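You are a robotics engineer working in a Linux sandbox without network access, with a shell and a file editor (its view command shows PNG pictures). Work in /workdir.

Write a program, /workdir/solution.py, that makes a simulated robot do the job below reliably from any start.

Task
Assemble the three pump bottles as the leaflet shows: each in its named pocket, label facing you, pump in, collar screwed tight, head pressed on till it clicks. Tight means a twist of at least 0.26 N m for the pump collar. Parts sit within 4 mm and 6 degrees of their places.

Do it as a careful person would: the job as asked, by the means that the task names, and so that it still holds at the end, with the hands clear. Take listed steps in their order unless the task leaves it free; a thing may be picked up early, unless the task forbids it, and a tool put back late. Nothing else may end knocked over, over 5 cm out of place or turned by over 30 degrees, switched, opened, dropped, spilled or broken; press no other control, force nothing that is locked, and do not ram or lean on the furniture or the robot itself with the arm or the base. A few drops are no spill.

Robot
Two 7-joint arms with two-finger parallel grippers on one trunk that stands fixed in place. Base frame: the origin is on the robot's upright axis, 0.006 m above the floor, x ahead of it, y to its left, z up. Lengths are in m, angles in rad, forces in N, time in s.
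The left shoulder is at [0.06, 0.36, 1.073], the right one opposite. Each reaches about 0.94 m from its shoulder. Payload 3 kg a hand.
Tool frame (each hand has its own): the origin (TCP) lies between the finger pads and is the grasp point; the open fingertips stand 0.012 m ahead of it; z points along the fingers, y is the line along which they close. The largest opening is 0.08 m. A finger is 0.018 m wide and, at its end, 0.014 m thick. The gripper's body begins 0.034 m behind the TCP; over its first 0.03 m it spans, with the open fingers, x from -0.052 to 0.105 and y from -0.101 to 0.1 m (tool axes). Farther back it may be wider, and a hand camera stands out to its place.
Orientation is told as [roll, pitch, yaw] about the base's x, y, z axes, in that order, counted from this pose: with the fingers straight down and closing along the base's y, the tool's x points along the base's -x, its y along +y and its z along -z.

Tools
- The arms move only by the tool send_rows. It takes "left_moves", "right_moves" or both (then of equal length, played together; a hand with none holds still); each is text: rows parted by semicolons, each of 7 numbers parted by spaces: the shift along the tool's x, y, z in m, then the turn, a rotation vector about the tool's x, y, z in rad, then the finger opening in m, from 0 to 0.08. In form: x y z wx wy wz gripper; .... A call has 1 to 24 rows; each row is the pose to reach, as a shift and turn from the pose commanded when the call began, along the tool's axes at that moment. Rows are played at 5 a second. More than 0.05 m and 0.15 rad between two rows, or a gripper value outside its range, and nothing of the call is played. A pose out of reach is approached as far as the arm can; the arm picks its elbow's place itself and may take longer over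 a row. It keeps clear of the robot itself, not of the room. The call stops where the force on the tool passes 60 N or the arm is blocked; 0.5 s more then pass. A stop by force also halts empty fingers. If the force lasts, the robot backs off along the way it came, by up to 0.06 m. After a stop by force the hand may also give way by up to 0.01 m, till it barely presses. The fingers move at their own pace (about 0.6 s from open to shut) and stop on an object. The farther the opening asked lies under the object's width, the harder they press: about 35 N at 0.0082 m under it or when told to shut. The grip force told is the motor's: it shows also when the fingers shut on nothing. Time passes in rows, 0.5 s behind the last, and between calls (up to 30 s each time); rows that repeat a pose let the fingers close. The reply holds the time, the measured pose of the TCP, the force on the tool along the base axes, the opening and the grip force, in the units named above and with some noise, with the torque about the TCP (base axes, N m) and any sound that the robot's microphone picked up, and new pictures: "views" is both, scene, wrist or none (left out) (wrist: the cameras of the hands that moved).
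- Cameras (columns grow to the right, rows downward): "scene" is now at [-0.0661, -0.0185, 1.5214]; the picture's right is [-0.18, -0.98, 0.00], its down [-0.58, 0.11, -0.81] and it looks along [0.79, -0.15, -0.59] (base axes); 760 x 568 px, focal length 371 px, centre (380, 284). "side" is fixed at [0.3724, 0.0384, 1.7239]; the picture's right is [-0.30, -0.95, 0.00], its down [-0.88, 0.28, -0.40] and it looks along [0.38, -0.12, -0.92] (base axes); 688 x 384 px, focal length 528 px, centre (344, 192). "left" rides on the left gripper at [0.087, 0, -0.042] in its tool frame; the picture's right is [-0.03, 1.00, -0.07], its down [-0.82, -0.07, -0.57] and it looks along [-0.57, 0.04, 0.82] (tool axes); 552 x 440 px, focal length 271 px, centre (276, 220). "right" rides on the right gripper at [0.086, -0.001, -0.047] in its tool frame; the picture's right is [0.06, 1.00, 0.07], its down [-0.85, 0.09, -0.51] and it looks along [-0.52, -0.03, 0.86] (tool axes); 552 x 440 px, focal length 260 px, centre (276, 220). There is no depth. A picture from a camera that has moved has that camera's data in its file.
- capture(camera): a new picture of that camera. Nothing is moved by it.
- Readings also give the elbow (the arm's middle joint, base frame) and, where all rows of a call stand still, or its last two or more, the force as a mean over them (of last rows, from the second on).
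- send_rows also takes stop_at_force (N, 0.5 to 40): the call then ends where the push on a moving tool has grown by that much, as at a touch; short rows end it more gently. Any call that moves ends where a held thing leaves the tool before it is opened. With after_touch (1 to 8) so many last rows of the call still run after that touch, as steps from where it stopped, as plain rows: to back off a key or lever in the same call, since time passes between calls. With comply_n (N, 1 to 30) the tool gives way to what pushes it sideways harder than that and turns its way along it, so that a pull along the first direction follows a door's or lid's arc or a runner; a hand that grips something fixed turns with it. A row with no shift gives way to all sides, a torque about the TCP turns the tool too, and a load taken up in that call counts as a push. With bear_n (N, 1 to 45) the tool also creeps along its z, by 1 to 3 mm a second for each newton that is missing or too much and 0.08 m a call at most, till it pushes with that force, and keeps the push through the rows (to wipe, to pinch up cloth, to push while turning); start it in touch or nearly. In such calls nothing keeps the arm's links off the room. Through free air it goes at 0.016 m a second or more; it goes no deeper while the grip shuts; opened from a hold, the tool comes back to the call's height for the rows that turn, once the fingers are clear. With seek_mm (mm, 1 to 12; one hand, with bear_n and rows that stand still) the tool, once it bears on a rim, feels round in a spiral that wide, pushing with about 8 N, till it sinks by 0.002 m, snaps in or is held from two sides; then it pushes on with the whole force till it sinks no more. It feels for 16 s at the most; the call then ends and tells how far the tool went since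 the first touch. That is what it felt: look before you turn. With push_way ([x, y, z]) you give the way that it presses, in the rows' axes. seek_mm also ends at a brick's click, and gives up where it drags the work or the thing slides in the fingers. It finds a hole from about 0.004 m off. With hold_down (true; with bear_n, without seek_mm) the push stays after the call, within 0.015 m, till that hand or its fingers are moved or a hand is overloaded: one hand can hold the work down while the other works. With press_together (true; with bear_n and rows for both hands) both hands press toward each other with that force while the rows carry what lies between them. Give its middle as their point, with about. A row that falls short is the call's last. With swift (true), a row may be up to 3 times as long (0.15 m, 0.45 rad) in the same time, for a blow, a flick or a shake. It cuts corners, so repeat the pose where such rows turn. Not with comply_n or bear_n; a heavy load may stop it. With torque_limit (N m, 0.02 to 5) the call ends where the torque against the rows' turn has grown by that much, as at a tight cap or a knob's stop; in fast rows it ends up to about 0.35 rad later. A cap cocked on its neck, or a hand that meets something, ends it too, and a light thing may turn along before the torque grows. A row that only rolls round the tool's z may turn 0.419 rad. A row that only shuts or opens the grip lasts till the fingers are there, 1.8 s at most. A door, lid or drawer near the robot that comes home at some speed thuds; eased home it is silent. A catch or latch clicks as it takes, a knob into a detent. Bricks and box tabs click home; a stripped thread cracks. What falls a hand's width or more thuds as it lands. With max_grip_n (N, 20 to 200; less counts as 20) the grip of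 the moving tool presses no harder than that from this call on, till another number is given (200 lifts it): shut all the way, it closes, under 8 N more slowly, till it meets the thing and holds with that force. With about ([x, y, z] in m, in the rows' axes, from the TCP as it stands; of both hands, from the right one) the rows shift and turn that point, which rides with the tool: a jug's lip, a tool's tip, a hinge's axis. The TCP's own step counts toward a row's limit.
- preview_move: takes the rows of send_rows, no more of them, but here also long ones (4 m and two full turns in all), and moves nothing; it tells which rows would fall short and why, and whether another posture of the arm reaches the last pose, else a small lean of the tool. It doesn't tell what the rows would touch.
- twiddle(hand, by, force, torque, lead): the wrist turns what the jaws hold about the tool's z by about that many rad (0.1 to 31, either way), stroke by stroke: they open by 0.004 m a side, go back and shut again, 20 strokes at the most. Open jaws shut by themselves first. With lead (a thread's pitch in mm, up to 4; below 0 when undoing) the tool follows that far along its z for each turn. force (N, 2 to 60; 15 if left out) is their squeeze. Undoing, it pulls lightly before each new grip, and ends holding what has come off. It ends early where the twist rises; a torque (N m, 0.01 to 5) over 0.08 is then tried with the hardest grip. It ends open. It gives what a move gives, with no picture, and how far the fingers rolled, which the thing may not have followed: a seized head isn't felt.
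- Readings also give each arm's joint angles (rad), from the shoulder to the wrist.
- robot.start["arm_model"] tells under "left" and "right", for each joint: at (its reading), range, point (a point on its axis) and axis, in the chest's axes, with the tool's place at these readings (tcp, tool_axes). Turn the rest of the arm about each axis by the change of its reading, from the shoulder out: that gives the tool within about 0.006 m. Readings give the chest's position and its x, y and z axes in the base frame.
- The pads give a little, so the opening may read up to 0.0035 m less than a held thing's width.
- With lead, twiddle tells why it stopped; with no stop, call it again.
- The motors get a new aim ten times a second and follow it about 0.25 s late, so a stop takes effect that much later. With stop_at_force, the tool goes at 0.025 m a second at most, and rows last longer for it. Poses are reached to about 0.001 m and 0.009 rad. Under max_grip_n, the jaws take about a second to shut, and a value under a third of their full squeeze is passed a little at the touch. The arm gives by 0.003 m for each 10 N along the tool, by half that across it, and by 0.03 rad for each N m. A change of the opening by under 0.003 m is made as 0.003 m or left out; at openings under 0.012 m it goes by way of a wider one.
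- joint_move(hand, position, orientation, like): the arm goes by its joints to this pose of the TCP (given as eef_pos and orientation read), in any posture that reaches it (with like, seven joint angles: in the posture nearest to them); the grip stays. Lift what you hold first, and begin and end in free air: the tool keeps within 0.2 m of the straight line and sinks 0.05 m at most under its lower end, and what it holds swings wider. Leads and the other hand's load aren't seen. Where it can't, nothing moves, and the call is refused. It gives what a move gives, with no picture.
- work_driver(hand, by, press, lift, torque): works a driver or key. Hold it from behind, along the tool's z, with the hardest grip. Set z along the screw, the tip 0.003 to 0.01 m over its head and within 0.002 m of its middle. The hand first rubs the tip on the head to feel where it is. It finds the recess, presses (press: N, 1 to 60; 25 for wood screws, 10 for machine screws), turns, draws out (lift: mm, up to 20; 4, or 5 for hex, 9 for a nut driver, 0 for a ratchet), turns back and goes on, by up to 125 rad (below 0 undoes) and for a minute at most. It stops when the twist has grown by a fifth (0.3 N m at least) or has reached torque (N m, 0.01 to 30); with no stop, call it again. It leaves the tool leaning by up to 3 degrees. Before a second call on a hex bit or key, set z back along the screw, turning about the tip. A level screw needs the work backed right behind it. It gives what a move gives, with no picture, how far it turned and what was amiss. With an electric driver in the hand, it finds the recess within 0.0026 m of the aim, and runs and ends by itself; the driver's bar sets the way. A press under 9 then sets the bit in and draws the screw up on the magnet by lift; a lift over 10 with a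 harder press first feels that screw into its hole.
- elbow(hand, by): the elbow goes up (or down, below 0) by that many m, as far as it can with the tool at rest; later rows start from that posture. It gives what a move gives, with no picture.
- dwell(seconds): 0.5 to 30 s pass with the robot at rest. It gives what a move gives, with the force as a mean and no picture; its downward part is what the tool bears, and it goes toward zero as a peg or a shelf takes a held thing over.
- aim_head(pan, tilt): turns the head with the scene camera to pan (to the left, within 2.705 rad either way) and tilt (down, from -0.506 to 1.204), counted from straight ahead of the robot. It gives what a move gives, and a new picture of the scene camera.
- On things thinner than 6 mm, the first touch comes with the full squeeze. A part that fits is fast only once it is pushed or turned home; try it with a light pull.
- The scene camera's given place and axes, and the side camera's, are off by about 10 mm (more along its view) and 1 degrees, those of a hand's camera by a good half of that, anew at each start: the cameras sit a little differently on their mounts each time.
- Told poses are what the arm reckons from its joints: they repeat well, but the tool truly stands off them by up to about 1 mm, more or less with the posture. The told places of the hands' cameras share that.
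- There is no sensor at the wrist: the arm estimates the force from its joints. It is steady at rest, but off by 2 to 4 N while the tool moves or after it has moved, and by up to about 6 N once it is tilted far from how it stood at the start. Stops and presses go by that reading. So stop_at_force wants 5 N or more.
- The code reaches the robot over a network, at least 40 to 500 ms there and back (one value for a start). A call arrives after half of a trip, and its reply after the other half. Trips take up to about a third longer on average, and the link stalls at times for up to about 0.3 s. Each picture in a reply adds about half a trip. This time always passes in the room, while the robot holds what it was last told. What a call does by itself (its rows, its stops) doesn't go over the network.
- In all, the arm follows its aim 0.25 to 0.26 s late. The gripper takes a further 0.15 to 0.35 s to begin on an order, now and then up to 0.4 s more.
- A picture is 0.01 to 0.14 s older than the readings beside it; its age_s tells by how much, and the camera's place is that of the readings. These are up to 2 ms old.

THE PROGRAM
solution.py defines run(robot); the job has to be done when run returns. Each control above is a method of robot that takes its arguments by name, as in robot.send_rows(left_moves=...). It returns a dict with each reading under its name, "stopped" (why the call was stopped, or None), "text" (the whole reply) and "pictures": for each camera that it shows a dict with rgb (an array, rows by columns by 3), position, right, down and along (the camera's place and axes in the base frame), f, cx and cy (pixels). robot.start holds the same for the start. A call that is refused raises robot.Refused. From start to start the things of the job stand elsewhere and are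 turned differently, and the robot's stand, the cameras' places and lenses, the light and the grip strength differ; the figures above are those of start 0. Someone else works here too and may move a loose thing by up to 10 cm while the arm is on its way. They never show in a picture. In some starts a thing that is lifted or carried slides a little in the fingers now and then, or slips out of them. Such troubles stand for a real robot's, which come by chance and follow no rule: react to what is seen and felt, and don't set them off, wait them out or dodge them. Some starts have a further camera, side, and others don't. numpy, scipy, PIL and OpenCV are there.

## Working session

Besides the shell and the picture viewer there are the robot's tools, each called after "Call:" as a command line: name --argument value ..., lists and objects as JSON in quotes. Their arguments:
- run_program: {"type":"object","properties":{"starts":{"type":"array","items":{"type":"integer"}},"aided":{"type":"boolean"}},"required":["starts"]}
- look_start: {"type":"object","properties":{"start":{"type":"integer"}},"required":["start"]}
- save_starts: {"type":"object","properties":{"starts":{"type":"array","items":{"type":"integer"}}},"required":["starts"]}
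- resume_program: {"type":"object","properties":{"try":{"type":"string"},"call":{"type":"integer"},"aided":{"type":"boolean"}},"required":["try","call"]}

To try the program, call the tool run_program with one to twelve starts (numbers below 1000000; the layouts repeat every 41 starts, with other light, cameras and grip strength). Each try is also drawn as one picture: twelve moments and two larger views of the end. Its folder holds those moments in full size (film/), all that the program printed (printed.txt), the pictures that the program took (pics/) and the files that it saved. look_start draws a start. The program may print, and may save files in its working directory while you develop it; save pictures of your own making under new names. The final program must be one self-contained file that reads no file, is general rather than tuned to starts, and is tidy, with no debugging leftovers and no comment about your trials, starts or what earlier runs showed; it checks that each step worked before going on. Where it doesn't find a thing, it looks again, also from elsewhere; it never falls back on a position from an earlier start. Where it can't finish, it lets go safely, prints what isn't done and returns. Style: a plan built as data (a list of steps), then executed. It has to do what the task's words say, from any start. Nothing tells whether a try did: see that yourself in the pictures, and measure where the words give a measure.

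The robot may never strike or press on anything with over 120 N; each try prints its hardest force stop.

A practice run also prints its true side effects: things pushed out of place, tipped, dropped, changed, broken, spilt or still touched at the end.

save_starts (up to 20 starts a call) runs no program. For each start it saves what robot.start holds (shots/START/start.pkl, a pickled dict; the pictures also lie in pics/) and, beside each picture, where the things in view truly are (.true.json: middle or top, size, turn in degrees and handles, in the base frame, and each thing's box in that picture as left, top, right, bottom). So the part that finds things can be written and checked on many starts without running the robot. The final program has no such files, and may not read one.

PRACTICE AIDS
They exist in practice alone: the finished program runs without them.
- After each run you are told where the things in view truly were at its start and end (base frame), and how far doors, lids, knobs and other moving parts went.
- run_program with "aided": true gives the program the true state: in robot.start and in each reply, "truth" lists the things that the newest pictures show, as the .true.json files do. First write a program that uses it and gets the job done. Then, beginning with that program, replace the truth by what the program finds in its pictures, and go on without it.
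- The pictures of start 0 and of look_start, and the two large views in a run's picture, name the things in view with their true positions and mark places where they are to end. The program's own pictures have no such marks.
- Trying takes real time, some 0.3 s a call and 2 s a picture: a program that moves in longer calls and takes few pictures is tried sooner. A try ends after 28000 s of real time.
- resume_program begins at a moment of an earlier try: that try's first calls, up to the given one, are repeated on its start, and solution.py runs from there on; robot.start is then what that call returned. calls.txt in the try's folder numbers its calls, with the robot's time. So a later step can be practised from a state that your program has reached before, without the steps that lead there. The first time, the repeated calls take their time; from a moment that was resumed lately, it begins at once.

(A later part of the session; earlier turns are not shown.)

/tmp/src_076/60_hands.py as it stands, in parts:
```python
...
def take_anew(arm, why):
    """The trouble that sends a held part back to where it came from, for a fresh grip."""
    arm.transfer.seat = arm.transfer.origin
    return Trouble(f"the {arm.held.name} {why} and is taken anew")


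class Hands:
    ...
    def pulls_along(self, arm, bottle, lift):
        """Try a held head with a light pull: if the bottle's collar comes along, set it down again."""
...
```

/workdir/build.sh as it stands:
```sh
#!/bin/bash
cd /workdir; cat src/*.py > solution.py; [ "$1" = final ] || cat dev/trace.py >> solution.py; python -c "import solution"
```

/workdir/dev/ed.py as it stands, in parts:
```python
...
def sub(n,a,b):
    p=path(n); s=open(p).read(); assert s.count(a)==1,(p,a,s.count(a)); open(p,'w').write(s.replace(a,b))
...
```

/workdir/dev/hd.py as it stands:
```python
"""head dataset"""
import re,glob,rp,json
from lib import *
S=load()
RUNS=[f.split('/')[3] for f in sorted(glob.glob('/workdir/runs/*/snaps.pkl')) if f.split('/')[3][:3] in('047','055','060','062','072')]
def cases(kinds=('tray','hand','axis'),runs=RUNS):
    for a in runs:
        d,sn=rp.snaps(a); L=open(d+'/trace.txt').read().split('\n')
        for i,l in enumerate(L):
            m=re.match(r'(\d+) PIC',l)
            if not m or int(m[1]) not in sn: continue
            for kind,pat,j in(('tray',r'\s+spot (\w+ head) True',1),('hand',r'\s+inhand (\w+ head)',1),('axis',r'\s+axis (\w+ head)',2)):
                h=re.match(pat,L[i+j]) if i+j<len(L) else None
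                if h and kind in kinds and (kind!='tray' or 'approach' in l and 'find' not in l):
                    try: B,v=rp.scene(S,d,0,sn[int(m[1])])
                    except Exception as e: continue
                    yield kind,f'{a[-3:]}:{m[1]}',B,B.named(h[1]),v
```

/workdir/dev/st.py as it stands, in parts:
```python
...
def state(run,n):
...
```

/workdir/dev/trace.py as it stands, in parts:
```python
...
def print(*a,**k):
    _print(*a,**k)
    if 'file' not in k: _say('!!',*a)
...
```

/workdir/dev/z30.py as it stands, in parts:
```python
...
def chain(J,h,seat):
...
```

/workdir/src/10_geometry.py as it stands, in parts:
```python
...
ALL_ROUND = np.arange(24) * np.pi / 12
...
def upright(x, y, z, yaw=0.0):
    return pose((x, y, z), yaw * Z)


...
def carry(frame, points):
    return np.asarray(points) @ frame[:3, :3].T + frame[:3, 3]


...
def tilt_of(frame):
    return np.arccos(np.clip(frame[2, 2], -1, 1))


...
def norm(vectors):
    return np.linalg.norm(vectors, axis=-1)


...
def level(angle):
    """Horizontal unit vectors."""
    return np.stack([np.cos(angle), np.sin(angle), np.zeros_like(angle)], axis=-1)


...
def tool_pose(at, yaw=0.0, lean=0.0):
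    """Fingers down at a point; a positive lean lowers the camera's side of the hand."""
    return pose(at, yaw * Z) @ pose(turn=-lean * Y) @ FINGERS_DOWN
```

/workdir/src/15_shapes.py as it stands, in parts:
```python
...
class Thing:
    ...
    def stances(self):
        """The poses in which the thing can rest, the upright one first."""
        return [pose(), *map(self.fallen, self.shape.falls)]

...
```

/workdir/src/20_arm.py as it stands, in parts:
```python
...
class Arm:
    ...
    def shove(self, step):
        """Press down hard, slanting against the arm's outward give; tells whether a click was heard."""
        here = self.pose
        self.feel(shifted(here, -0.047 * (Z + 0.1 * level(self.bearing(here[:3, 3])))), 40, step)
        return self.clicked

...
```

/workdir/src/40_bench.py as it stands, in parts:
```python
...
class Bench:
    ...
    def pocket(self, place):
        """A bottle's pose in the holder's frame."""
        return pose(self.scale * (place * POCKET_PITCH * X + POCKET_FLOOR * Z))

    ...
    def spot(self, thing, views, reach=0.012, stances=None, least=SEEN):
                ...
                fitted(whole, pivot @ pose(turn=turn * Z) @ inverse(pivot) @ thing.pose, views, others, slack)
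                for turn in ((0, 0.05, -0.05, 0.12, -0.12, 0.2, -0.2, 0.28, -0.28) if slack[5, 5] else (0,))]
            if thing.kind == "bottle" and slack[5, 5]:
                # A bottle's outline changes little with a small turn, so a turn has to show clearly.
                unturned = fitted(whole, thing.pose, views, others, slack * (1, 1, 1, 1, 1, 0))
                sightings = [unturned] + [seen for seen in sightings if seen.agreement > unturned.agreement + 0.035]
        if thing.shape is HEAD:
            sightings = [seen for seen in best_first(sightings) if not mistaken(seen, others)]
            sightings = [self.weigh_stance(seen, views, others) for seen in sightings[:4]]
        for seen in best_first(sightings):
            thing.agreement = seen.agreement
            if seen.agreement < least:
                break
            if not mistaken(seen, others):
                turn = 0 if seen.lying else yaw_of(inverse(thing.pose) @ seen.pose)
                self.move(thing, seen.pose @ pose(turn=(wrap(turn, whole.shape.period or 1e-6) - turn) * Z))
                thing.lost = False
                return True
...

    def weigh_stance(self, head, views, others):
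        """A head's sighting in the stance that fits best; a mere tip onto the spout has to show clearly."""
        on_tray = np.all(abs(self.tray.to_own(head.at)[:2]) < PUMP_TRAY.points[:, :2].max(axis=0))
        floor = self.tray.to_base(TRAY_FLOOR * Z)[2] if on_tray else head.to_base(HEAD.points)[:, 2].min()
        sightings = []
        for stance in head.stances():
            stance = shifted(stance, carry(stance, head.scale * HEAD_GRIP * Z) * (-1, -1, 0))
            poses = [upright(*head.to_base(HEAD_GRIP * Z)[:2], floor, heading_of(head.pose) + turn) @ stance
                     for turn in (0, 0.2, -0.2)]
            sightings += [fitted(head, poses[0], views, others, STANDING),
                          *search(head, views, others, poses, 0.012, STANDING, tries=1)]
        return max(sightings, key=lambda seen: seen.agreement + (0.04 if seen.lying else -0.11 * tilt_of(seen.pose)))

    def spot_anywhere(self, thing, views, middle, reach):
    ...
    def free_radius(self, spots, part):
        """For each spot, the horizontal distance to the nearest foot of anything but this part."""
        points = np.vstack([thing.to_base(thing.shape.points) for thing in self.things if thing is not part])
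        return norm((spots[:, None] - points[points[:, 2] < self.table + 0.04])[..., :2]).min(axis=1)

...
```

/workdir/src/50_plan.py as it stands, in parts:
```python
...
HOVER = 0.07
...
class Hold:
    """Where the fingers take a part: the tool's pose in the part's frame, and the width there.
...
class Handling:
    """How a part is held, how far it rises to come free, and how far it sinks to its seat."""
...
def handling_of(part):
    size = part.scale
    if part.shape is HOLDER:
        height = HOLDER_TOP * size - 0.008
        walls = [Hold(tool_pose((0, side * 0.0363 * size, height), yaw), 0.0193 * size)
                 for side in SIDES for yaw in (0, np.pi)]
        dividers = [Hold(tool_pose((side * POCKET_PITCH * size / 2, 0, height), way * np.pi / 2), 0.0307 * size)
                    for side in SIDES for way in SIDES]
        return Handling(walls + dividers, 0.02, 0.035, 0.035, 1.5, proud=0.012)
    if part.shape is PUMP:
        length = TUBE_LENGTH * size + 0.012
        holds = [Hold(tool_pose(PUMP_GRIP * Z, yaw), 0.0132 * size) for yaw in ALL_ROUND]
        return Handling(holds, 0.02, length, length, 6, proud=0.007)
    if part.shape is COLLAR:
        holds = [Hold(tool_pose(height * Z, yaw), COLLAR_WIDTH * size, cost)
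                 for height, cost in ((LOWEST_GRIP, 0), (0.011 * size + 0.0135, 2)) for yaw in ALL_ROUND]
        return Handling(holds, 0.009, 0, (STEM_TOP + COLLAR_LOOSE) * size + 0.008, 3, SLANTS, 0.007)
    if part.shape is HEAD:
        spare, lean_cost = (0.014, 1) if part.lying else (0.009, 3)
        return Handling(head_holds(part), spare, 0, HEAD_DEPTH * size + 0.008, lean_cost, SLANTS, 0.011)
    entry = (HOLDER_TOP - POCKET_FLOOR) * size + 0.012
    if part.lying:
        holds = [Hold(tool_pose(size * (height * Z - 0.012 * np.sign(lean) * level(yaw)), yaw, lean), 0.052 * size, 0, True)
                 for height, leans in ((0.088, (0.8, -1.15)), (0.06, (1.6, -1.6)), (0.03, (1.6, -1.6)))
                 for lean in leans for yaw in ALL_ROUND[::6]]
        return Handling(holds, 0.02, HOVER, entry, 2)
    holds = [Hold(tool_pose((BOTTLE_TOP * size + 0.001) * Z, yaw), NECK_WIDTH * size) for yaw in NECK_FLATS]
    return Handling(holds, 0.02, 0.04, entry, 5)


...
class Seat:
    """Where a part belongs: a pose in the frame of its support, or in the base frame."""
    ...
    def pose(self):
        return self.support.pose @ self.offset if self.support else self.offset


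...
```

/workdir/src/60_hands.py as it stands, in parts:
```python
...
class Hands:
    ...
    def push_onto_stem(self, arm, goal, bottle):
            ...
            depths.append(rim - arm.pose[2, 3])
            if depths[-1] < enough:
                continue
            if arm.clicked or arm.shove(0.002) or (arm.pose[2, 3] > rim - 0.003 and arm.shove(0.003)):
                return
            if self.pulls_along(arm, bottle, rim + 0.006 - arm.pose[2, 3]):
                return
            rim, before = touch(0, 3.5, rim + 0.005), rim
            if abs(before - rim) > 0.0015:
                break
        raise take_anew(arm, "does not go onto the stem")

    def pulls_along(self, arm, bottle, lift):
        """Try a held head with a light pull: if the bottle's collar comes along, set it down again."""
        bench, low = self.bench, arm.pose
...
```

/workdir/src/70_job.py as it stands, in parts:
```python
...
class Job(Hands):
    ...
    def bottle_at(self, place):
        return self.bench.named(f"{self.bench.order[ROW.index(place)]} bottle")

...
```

```bash
cd /workdir/dev && cat ed.py && python - <<'E'
from ed import *
sub('60','''            if abs(before - rim) > 0.0015:
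                break
        raise take_anew(arm, "does not go onto the stem")
''','''            if abs(before - rim) > 0.0015:
                break
        if not self.pulls_along(arm, bottle, rim + 0.006 - arm.pose[2, 3]):
            raise take_anew(arm, "does not go onto the stem")
        arm.shove(0.002)
''')
sub('40','''            sightings = [self.weigh_stance(seen, views, others) for seen in sightings[:4]]
''','''            sightings = [self.weigh_stance(seen, views, others, thing.lying and not stances) for seen in sightings[:4]]
''')
sub('40','''    def weigh_stance(self, head, views, others):
        """A head's sighting in the stance that fits best; a mere tip onto the spout has to show clearly."""
''','''    def weigh_stance(self, head, views, others, known_to_lie):
        """A head's sighting in the stance that fits best; a change of its stance has to show clearly."""
''')
sub('40','''        return max(sightings, key=lambda seen: seen.agreement + (0.04 if seen.lying else -0.11 * tilt_of(seen.pose)))
''','''        least, bonus = (0, 0.12) if known_to_lie else (0.55, 0.04)
        return max((seen for seen in sightings if not seen.lying or seen.agreement > least),
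                   key=lambda seen: seen.agreement + (bonus if seen.lying else -0.11 * tilt_of(seen.pose)))
''')
E
cd .. && python dev/lint.py; cat dev/z26.py dev/z30.py; ls runs | grep -E '^(033|055)'; grep -l "lying\|plan_righting" runs/*/trace.txt | head -20
```

```text
import glob
def path(n): return glob.glob(f'/workdir/src/*{n}*.py')[0]
def sub(n,a,b):
    p=path(n); s=open(p).read(); assert s.count(a)==1,(p,a,s.count(a)); open(p,'w').write(s.replace(a,b))
def between(n,a,b,new):
    p=path(n); s=open(p).read(); i=s.index(a); j=s.index(b,i+1) if b else len(s); open(p,'w').write(s[:i]+new+s[j:])
lines 2134 long [1200]
unused ['run']
[1508]
from hd import *
import time,sys
def setup(run,n=None):
    d,sn=rp.snaps(run)
    B,_=rp.scene(S,d,0,sn[n])
    class R: start=pickle.load(open(d+'/log.pkl','rb'))[0]
    return B,(S.Arm(R,'left'),S.Arm(R,'right'))
def chain(B,A,h,v=True):
    seat=S.Seat(B.named('green bottle'),S.pose(B.scale*S.SEAT_HEIGHTS['head']*S.Z))
    for i in range(6):
        t=time.time()
        if S.plan_transfer(B,A,h,seat): print('   on'); return i
        stop=S.plan_righting(B,A,h) if h.lying else S.plan_stopover(B,A,h,seat)
        if not stop: print('   none %.0fs'%(time.time()-t)); return -1
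        tr=S.plan_transfer(B,A,h,stop); f=lambda p:S.tilt_of(p@tr.tool@S.FINGERS_DOWN)*np.sign(-(p@tr.tool)[2,0])
        print('   %s cost %.1f w %.3f leans %.2f %.2f to'%(tr.arm.side,tr.cost,tr.width,f(h.pose),f(tr.seat.pose)),B.tray.to_own(stop.pose[:3,3]).round(2),'tilt %.2f>%.2f %.0fs'%(S.tilt_of(h.pose),S.tilt_of(stop.pose),time.time()-t),flush=True)
        h.pose=stop.pose; tl=S.tilt_of(h.pose)
        for a,b in((.2,0),(1.85,np.pi/2)):
            if abs(tl-a)<.01:
                foot=S.lowest(h.pose,h.scale*h.shape.points); ax=S.unit(np.cross(h.pose[:3,2],S.Z))
                h.pose=S.pose(h.at,ax*(a-b))@S.shifted(h.pose,-h.at); h.pose=S.shifted(h.pose,(foot-S.lowest(h.pose,h.scale*h.shape.points))*S.Z)
    return -2
if __name__=='__main__':
    B,A=setup('076_start358',476); h=B.named('third head'); p=pickle.load(open('/tmp/p358.pkl','rb'))
    h.pose=S.pose(p[:3,3],S.turn_of(S.pose(turn=(S.yaw_of(p)-S.yaw_of(h.stances()[3]))*S.Z)@h.stances()[3]))
    chain(B,A,h)
    B,A=setup('076_start355',492); chain(B,A,B.named('first head'))
from st import *
import sys
def settle(h):
    tl=S.tilt_of(h.pose)
    for a,b in((.2,0),(1.85,np.pi/2)):
        if abs(tl-a)<.01:
            foot=S.lowest(h.pose,h.scale*h.shape.points); ax=S.unit(np.cross(h.pose[:3,2],S.Z))
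            h.pose=S.pose(h.at,ax*(a-b))@S.shifted(h.pose,-h.at); h.pose=S.shifted(h.pose,(foot-S.lowest(h.pose,h.scale*h.shape.points))*S.Z)
def routes(B,tr,h):
    arm=tr.arm; o=''; p0=h.pose
    for a,b,held in((arm.home,tr.path[-1],0),(S.shifted(tr.path[0],.07*tr.way),S.shifted(tr.seat.pose,.02*S.Z)@tr.tool,1),(S.shifted(tr.seat.pose,.07*S.Z)@tr.tool,arm.gate,0)):
        put_arm(arm,a); arm.opening=0 if held else tr.opening; arm.reply[arm.side+'_width']=tr.width
        arm.held,arm.held_pose=(h,S.inverse(tr.tool)) if held else (None,None)
        try: S.route(B,arm,b); o+='+'
        except S.Trouble: o+='X'
        if held: h.pose=tr.seat.pose
    h.pose=p0; return o
def chain(J,h,seat):
    B,A=J.bench,J.arms; out=[]
    for i in range(6):
        t=time.time()
        if S.plan_transfer(B,A,h,seat): out.append('ON'); break
        stop=S.plan_righting(B,A,h) if h.lying else S.plan_stopover(B,A,h,seat)
        if not stop: out.append('NONE %.0fs'%(time.time()-t)); break
        tr=S.plan_transfer(B,A,h,stop); f=lambda p:S.tilt_of(p@tr.tool@S.FINGERS_DOWN)*np.sign(-(p@tr.tool)[2,0])
        out.append('%s c%.1f w%.0f %.2f>%.2f t%.2f %s %.0fs'%(tr.arm.side[0],tr.cost,tr.width*1e3,f(h.pose),f(tr.seat.pose),S.tilt_of(stop.pose),routes(B,tr,h),time.time()-t))
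        h.pose=stop.pose; settle(h)
    return ' | '.join(out)
if __name__=='__main__':
  for seed in range(int(sys.argv[1]),int(sys.argv[2])):
    r=np.random.default_rng(seed); n=358+seed%10
    J=state(f'076_start{n}',14); B=J.bench; H=[t for t in B.things if t.kind=='head']; h=H.pop(r.integers(3))
    B.things=[t for t in B.things if t not in H]
    st=h.stances()[2+seed%5 if seed%7 else 6]
    while True:
        at=B.tray.to_base((r.uniform(-.11,.11),r.uniform(-.09,.02),S.TRAY_FLOOR)); h.pose=S.upright(*at,r.uniform(0,6.3))@st
        P=B.tray.to_own(h.to_base(h.shape.points))
        if (abs(P[:,:2]).max(0)<(.13,.11)).all() and min(p.distance(P).min() for p in B.tray.shape.prisms[2:4])>0: break
    print(seed,n,B.tray.to_own(at)[:2].round(2),'t%.2f h%.1f'%(S.tilt_of(st),S.heading_of(S.inverse(B.tray.pose)@h.pose)),chain(J,h,J.seat_for('head',1)),flush=True)
033_start227
033_start230
033_start231
033_start233
055_start278
055_start287
055_start288
055_start289
055_start290
055_start291
055_start292
055_start293
055_start294
055_start295
055_start296
055_start297
```

```bash
cd /workdir && cat dev/trace.py dev/hd.py; ls dev
```

```text
# ======== dev only
import pickle as _pk, time as _tm, traceback as _tb, sys as _sys
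np.set_printoptions(precision=4,suppress=True,linewidth=200)
class _T:
    n=0; clock=0; truth=[]; f=None; log=[]; job=None
def _say(*a):
    if _T.f: print(*a,file=_T.f,flush=True)
def _where():
    f=_sys._getframe(2); o=[]
    while f:
        n=f.f_code.co_name
        if n in('carry_out','run'): break
        if n not in('send','play','w') and n[0] not in '<_': o.append(n)
        f=f.f_back
    return '.'.join(o[:3][::-1])
class _Proxy:
    def __init__(s,r): s.r=r; s.start=r.start; s.Refused=r.Refused
    def __getattr__(s,name):
        def call(**k):
            if globals().get('_DROP') and name=='send_rows': _drop(k)
            try: r=getattr(s.r,name)(**k)
            except s.Refused as e: _T.log.append((name,str(e))); _say('REFUSED',e); raise
            _T.n+=1
            _T.log.append((name,{**r,'pictures':{c:{a:b for a,b in p.items() if a!='rgb'} for c,p in r.get('pictures',{}).items()}}))
            if name=='capture': _T.truth=r.get('truth') or []; _say(_T.n,'PIC',k['camera'],_where()); return r
            h=k.get('hand') or('left' if 'left_moves' in k else 'right'); _T.clock=r['clock']
            ex=[l[:110] for l in r['text'].split('\n') if not l.startswith(('clock','left_','right_','chest','stops so far','head pan','left joints','right joints'))]
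            ex=['TOUCH' if 'the push' in e or 'by as much' in e else e for e in ex]
            _say(_T.n,r['clock'],h[0],_where(),r[h+'_eef_pos'],r[h+'_orientation'],'F',r[h+'_ft_force'],'M',r[h+'_moment'][2],'w',r[h+'_width'],round(r[h+'_finger_force']),*ex)
            return r
        return call
_dropped=set()
def _drop(k):
    arm=next((a for a in _T.job.arms if a.held and a.side+'_moves' in k),None)
    f=_sys._getframe(); names=[]
    while f: names.append(f.f_code.co_name); f=f.f_back
    if not arm or arm.held.kind not in _DROP or arm.held.name in _dropped or 'present' not in names: return
    _dropped.add(arm.held.name); rows=[r.split() for r in k[arm.side+'_moves'].split(';')]
    at=np.random.default_rng(int(_T.clock*10)).integers(len(rows)); rows=(rows+[list(rows[-1]) for _ in range(9)])[:min(at+9,24)]
    for r in rows[at:at+3]: r[6]='%.4f'%min(.08,arm.width+.012)
    for i in range(at+7,len(rows)): rows[i]=rows[at+6]
    k[arm.side+'_moves']='; '.join(' '.join(r) for r in rows); _say('DROP',arm.held.name,at,len(rows))
_KEY={'holder':'holder','bottle':'bottle','pump':'dip','collar':'collar','head':'head','tray':'pump tray'}
_MID={'holder':(0,0,.018),'bottle':(0,0,.058),'pump':(0,0,-.036),'collar':(0,0,.0085),'head':(0,-.01275,.011),'tray':(0,0,.06)}
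def _err(t):
    c=t.to_base(_MID[t.kind]); C=[x for x in _T.truth if (t.name.split()[0] if t.kind=='bottle' else _KEY[t.kind]) in x['name']]
    if not C: return 'no truth'
    x=min(C,key=lambda x:norm(c-x['centre']))
    return 'err %s yaw %.0f tilt %.0f/%s'%(((c-x['centre'])*1e3).round(1),np.degrees(wrap(yaw_of(t.pose)-np.radians(x['yaw']))) if t.shape.period else 0,np.degrees(tilt_of(t.pose)),x['tilt'])
def _wrap(o,name,after=None,before=None):
    f=o[name] if isinstance(o,dict) else getattr(o,name)
    def w(*a,**k):
        b=before(*a) if before else None; t=_tm.process_time(); r=f(*a,**k)
        if after: after(r,b,_tm.process_time()-t,*a)
        return r
    o.__setitem__(name,w) if isinstance(o,dict) else setattr(o,name,w)
_wrap(Bench,'spot',lambda r,b,dt,s,t,*a:_say('   spot',t.name,r,'%.2f'%t.agreement,'moved',((t.at-b[:3,3])*1e3).round(1),'%.1f'%np.degrees(wrap(yaw_of(t.pose)-yaw_of(b))),_err(t),'%.1fs'%dt),lambda s,t,*a:t.pose)
def _ih(r,b,dt,s,arm,v):
    d=arm.held_pose@inverse(b); _say('   inhand',arm.held.name,'%.2f'%arm.held.agreement,(d[:3,3]*1e3).round(1),np.degrees(turn_of(d)).round(1),_err(arm.held),'%.1fs'%dt)
_wrap(Bench,'spot_in_hand',_ih,lambda s,arm,v:arm.held_pose)
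_wrap(Bench,'set_height',lambda r,b,dt,s,h,v:_say('   table %.4f seen %.4f scale %.3f'%(h,b,s.scale),[round(x['size'][0]/(.26 if 'holder' in x['name'] else .27),3) for x in _T.truth if 'holder' in x['name'] or x['name']=='pump tray'],*[a.mount_error*1e3 for a in _T.job.arms]),lambda s,h,v:s.table)
_wrap(Bench,'read_label',lambda r,b,dt,s,t,v:_say('   label',t.name,r.round(1)))
_wrap(Bench,'read_plates',lambda r,b,dt,s,v:_say('   plates',r[0].round(1),r[1]))
_wrap(globals(),'plan_transfer',lambda r,b,dt,B,A,p,*a:_say('   plan',p.name,r and '%s cost %.1f lean %.1f at %s way %s'%(r.arm.side,r.cost,tilt_of(r.tool@FINGERS_DOWN),r.tool[:3,3],r.way.round(1)),'%.1fs'%dt))
_wrap(Bench,'spot_on_axis',lambda r,b,dt,s,t,f,v:_say('   axis',t.name,'%.2f'%r.agreement,((r.at-f[:3,3])*1e3).round(1),'%.1f'%np.degrees(yaw_of(inverse(f)@r.pose)),_err(r)))
def _fi(r,b,dt,t,*a):
    if _sys._getframe(2).f_code.co_name=='inspect': _say('   final',t.name,'%.2f'%r.agreement,((r.at-t.at)*1e3).round(1),'%.1f'%np.degrees(yaw_of(inverse(_T.job.bench.holder.pose)@r.pose)),_err(r))
_wrap(globals(),'fitted',_fi)
def _step(job,step):
    _T.job=job; _say('== STEP',PLAN.index(step),step.what,'after call',_T.n)
    if not globals().get('_REPLAY'): _save(job,'state_%02d.pkl'%PLAN.index(step))
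def _shapes(): return {'h':HOLDER,'p':PUMP,'c':COLLAR,'d':HEAD,'t':PUMP_TRAY,**BOTTLES,**{k:v for k,v in globals().items() if isinstance(v,type) and v.__module__==Job.__module__}}
def _save(job,fn):
    K={id(v):k for k,v in _shapes().items()}
    class P(_pk.Pickler):
        def persistent_id(s,o): return 'robot' if isinstance(o,_Proxy) else 'reply' if isinstance(o,dict) and 'pictures' in o else K.get(id(o))
    try: P(open(fn,'wb')).dump(job.__dict__)
    except Exception as e: _say('no state',e)
def _load(fn,robot):
    class U(_pk.Unpickler):
        def persistent_load(s,k): return robot if k=='robot' else robot.start if k=='reply' else _shapes()[k]
    job=Job.__new__(Job); job.__dict__.update(U(fn).load()); job.bench.__dict__.setdefault('bottle_spots',np.array([t.at for t in job.bench.things if t.kind=='bottle' and not t.rests_on]).reshape(-1,3)); return job
_wrap(globals(),'carry_out',None,_step)
_print=print
def print(*a,**k):
    _print(*a,**k)
    if 'file' not in k: _say('!!',*a)
_run=run
def run(robot):
    _T.f=_T.f or open('trace.txt','w')
    try:
        if globals().get('_STATE'):
            import io,base64,zlib
            job=_load(io.BytesIO(zlib.decompress(base64.b64decode(_STATE))),_Proxy(robot))
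            job.glances=itertools.cycle((0,.4,-.4))
            for a in job.arms: a.wary=a.steadying=False; job.__dict__.setdefault('holder_slides',False); a.gate=tool_pose((.56,.42*a.sign,1.1)); a.aim=a.pose; a.opening=0. if a.held else min(a.width,.08)
            if globals().get('_EXTRA'): _T.job=job; _EXTRA(job)
            for step in PLAN[_FROM:_TO]:
                if not carry_out(job,step): break
        else:
            if globals().get('_TO'): del PLAN[_TO:]
            _run(_Proxy(robot))
    except Exception:
        if globals().get('_REPLAY'): raise
        print(_tb.format_exc()[-700:])
    finally:
        if not globals().get('_REPLAY'): _pk.dump((dict(robot.start),_T.log),open('log.pkl','wb'))
    print('clock',_T.clock,'calls',_T.n,'cpu %.0f'%_tm.process_time())
"""head dataset"""
import re,glob,rp,json
from lib import *
S=load()
RUNS=[f.split('/')[3] for f in sorted(glob.glob('/workdir/runs/*/snaps.pkl')) if f.split('/')[3][:3] in('047','055','060','062','072')]
def cases(kinds=('tray','hand','axis'),runs=RUNS):
    for a in runs:
        d,sn=rp.snaps(a); L=open(d+'/trace.txt').read().split('\n')
        for i,l in enumerate(L):
            m=re.match(r'(\d+) PIC',l)
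            if not m or int(m[1]) not in sn: continue
            for kind,pat,j in(('tray',r'\s+spot (\w+ head) True',1),('hand',r'\s+inhand (\w+ head)',1),('axis',r'\s+axis (\w+ head)',2)):
                h=re.match(pat,L[i+j]) if i+j<len(L) else None
                if h and kind in kinds and (kind!='tray' or 'approach' in l and 'find' not in l):
                    try: B,v=rp.scene(S,d,0,sn[int(m[1])])
                    except Exception as e: continue
                    yield kind,f'{a[-3:]}:{m[1]}',B,B.named(h[1]),v
50_plan_righting.py
a1.py
at.py
b1.py
b2.py
b3.py
base.py
c1.py
c2.py
c3.py
c4.py
c5.py
c6.py
c7.py
collect.py
dry.py
dryb.py
e1.py
e2.py
e22.py
e23.py
e24.py
e25.py
e26.py
e27.py
e28.py
e29.py
e3.py
e30.py
e31.py
ed.py
el.py
el2.py
exlib.py
fac.py
fb.py
final_061.py
final_070.py
final_074.py
final_076.py
fs.py
fs2.py
gap.py
h1.py
h2.py
h3.py
hd.py
hh.py
hm.py
hs.py
hv.py
hy.py
ih.py
ihev.py
ihset.py
lib.py
lint.py
maps.py
mk.py
mont.py
mover.py
mv.py
p1.py
p2.py
p3.py
pf.py
pgev.py
pgset.py
pic.py
pk.py
q1.py
q10.py
q11.py
q12.py
q13.py
q2.py
q2x.py
q3.py
q4.py
q5.py
q6.py
q7.py
q8.py
q9.py
rp.py
rq.py
sc.py
st.py
stats.py
stats2.py
sv.py
t1.py
t2.py
t3.py
t4.py
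t5.py
t6.py
te.py
tf.py
tn.py
tp.py
tp2.py
trace.py
ts.py
tt.py
tv.py
v1.py
v2.py
v3.py
v4.py
v5.py
v6.py
v7.py
v8.py
v9.py
wall.py
x1.py
x_off.py
x_turn.py
y1.py
y2.py
y3.py
y4.py
z1.py
z10.py
z11.py
z12.py
z13.py
z14.py
z15.py
z16.py
z17.py
z18.py
z19.py
z2.py
z20.py
z21.py
z22.py
z23.py
z24.py
z25.py
z26.py
z27.py
z28.py
z29.py
z3.py
z30.py
z31.py
z4.py
z5.py
z6.py
z7.py
z8.py
z9.py
```

```bash
cd /workdir/dev && python - <<'E'
from ed import *
sub('50','''        holds = [Hold(tool_pose(size * (height * Z - 0.012 * np.sign(lean) * level(yaw)), yaw, lean), 0.052 * size, 0, True)
                 for height, leans in ((0.088, (0.8, -1.15)), (0.06, (1.6, -1.6)), (0.03, (1.6, -1.6)))
                 for lean in leans for yaw in ALL_ROUND[::6]]
        return Handling(holds, 0.02, HOVER, entry, 2)
''','''        tools = [tool_pose(size * (height * Z - 0.012 * np.sign(lean) * level(yaw)), yaw, lean)
                 for height, leans in ((0.088, (0.8, -1.15)), (0.06, (1.6, -1.6)), (0.03, (1.6, -1.6)))
                 for lean in leans for yaw in ALL_ROUND[::6]]
        return Handling([Hold(tool, 0.052 * size, makeshift=True) for tool in tools], 0.02, HOVER, entry, 2)
''')
E
cat lint.py; cat ../src/*.py | sed -n 1506,1510p
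cat > z32.py <<'E'
from z30 import *
for seed in range(int(sys.argv[1]),int(sys.argv[2])):
    r=np.random.default_rng(seed); n=358+seed%10
    J=state(f'076_start{n}',2); B=J.bench; b=J.bottle_at(1)
    st=b.stances()[1]
    for k in range(2000):
        c=(b.at if seed%2 else B.holder.at)+np.append(r.uniform(-.13,.13,2),0)
        at=np.array([*c[:2],B.table+(.005 if seed%2 else 0)]); p=S.upright(*at,r.uniform(0,6.3))@st
        P=S.carry(p,b.scale*b.shape.points)
        if B.free_radius(P[::9],b).min()>.008 and np.linalg.norm(at[:2]-B.holder.at[:2])>.08 and at[0]<.9: break
    b.pose=p
    print(seed,n,at[:2].round(2),'h%.1f'%np.arctan2(p[1,2],p[0,2]),chain(J,b,S.Seat(B.holder,B.pocket(1))),flush=True)
E
(timeout 420 python z32.py 0 5 > /tmp/o1 2>&1 &) ; timeout 420 python z32.py 5 10 > /tmp/o2 2>&1; sleep 5; cat /tmp/o1 /tmp/o2
```

```text
import ast,re,glob,collections
src=''.join(open(f).read() for f in sorted(glob.glob('/workdir/src/*.py'))); T=ast.parse(src)
words=collections.Counter(re.findall(r'[A-Za-z_]\w*',src))
print('lines',src.count('\n'),'long',[i+1 for i,l in enumerate(src.split('\n')) if len(l)>120])
defs={n.name for n in ast.walk(T) if isinstance(n,(ast.FunctionDef,ast.ClassDef))}|{n.id for s in T.body if isinstance(s,ast.Assign) for t in s.targets for n in ast.walk(t) if isinstance(n,ast.Name)}|{n.attr for n in ast.walk(T) if isinstance(n,ast.Attribute) and isinstance(n.ctx,ast.Store)}|{a.asname or a.name for n in ast.walk(T) if isinstance(n,(ast.Import,ast.ImportFrom)) for a in n.names}
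loads={n.id for n in ast.walk(T) if isinstance(n,ast.Name) and isinstance(n.ctx,ast.Load)}|{n.attr for n in ast.walk(T) if isinstance(n,ast.Attribute) and isinstance(n.ctx,ast.Load)}
print('unused',sorted(defs-loads))
for f in ast.walk(T):
    if isinstance(f,ast.FunctionDef):
        L={n.id for n in ast.walk(f) if isinstance(n,ast.Name) and isinstance(n.ctx,ast.Load)}
        D={n.id for n in ast.walk(f) if isinstance(n,ast.Name) and isinstance(n.ctx,ast.Store)}|{a.arg for a in f.args.args}
        if D-L-{'_','self'}: print(f.name,D-L-{'_','self'})
print([src[:m.start()].count('\n')+3 for m in re.finditer(r'[^\n]\n\n(# -|def |class |@)',src)])
# ---------------------------------------------------------------- looking, taking and putting

@contextlib.contextmanager
def trying(transfer, part):
    """Note a grip that fails, so that another is preferred; if it shuts on nothing, the part is looked for."""
0 358 [0.49 0.23] h-2.1 l c0.1 w50 -0.77>0.80 t0.00 +++ 22s | ON
1 359 [0.67 0.47] h-0.7 l c0.1 w49 -0.77>0.80 t0.00 +++ 8s | ON
2 360 [0.51 0.08] h1.5 l c1.5 w51 0.42>-1.15 t0.00 +++ 17s | ON
5 363 [0.68 0.23] h1.9 l c0.5 w52 -0.67>0.90 t0.00 +++ 18s | ON
6 364 [0.51 0.21] h-2.6 l c0.2 w50 -0.77>0.80 t0.00 +++ 14s | ON
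7 365 [0.86 0.46] h1.7 NONE 9s
8 366 [0.53 0.04] h0.2 r c0.7 w48 -0.57>1.00 t0.00 +++ 20s | ON
9 367 [0.82 0.49] h-2.1 l c0.5 w55 0.42>-1.15 t0.00 +++ 6s | ON
```

```bash
cd /workdir && cat /tmp/o1; ./build.sh && python dev/lint.py && cp -r src /tmp/src_080
```

```text
0 358 [0.49 0.23] h-2.1 l c0.1 w50 -0.77>0.80 t0.00 +++ 22s | ON
1 359 [0.67 0.47] h-0.7 l c0.1 w49 -0.77>0.80 t0.00 +++ 8s | ON
2 360 [0.51 0.08] h1.5 l c1.5 w51 0.42>-1.15 t0.00 +++ 17s | ON
3 361 [0.55 0.28] h-2.8 l c5.4 w53 0.27>0.27 t1.57 +++ 17s | l c0.2 w53 -0.77>0.80 t0.00 +++ 12s | ON
lines 2134 long []
unused ['run']
[1508]
```

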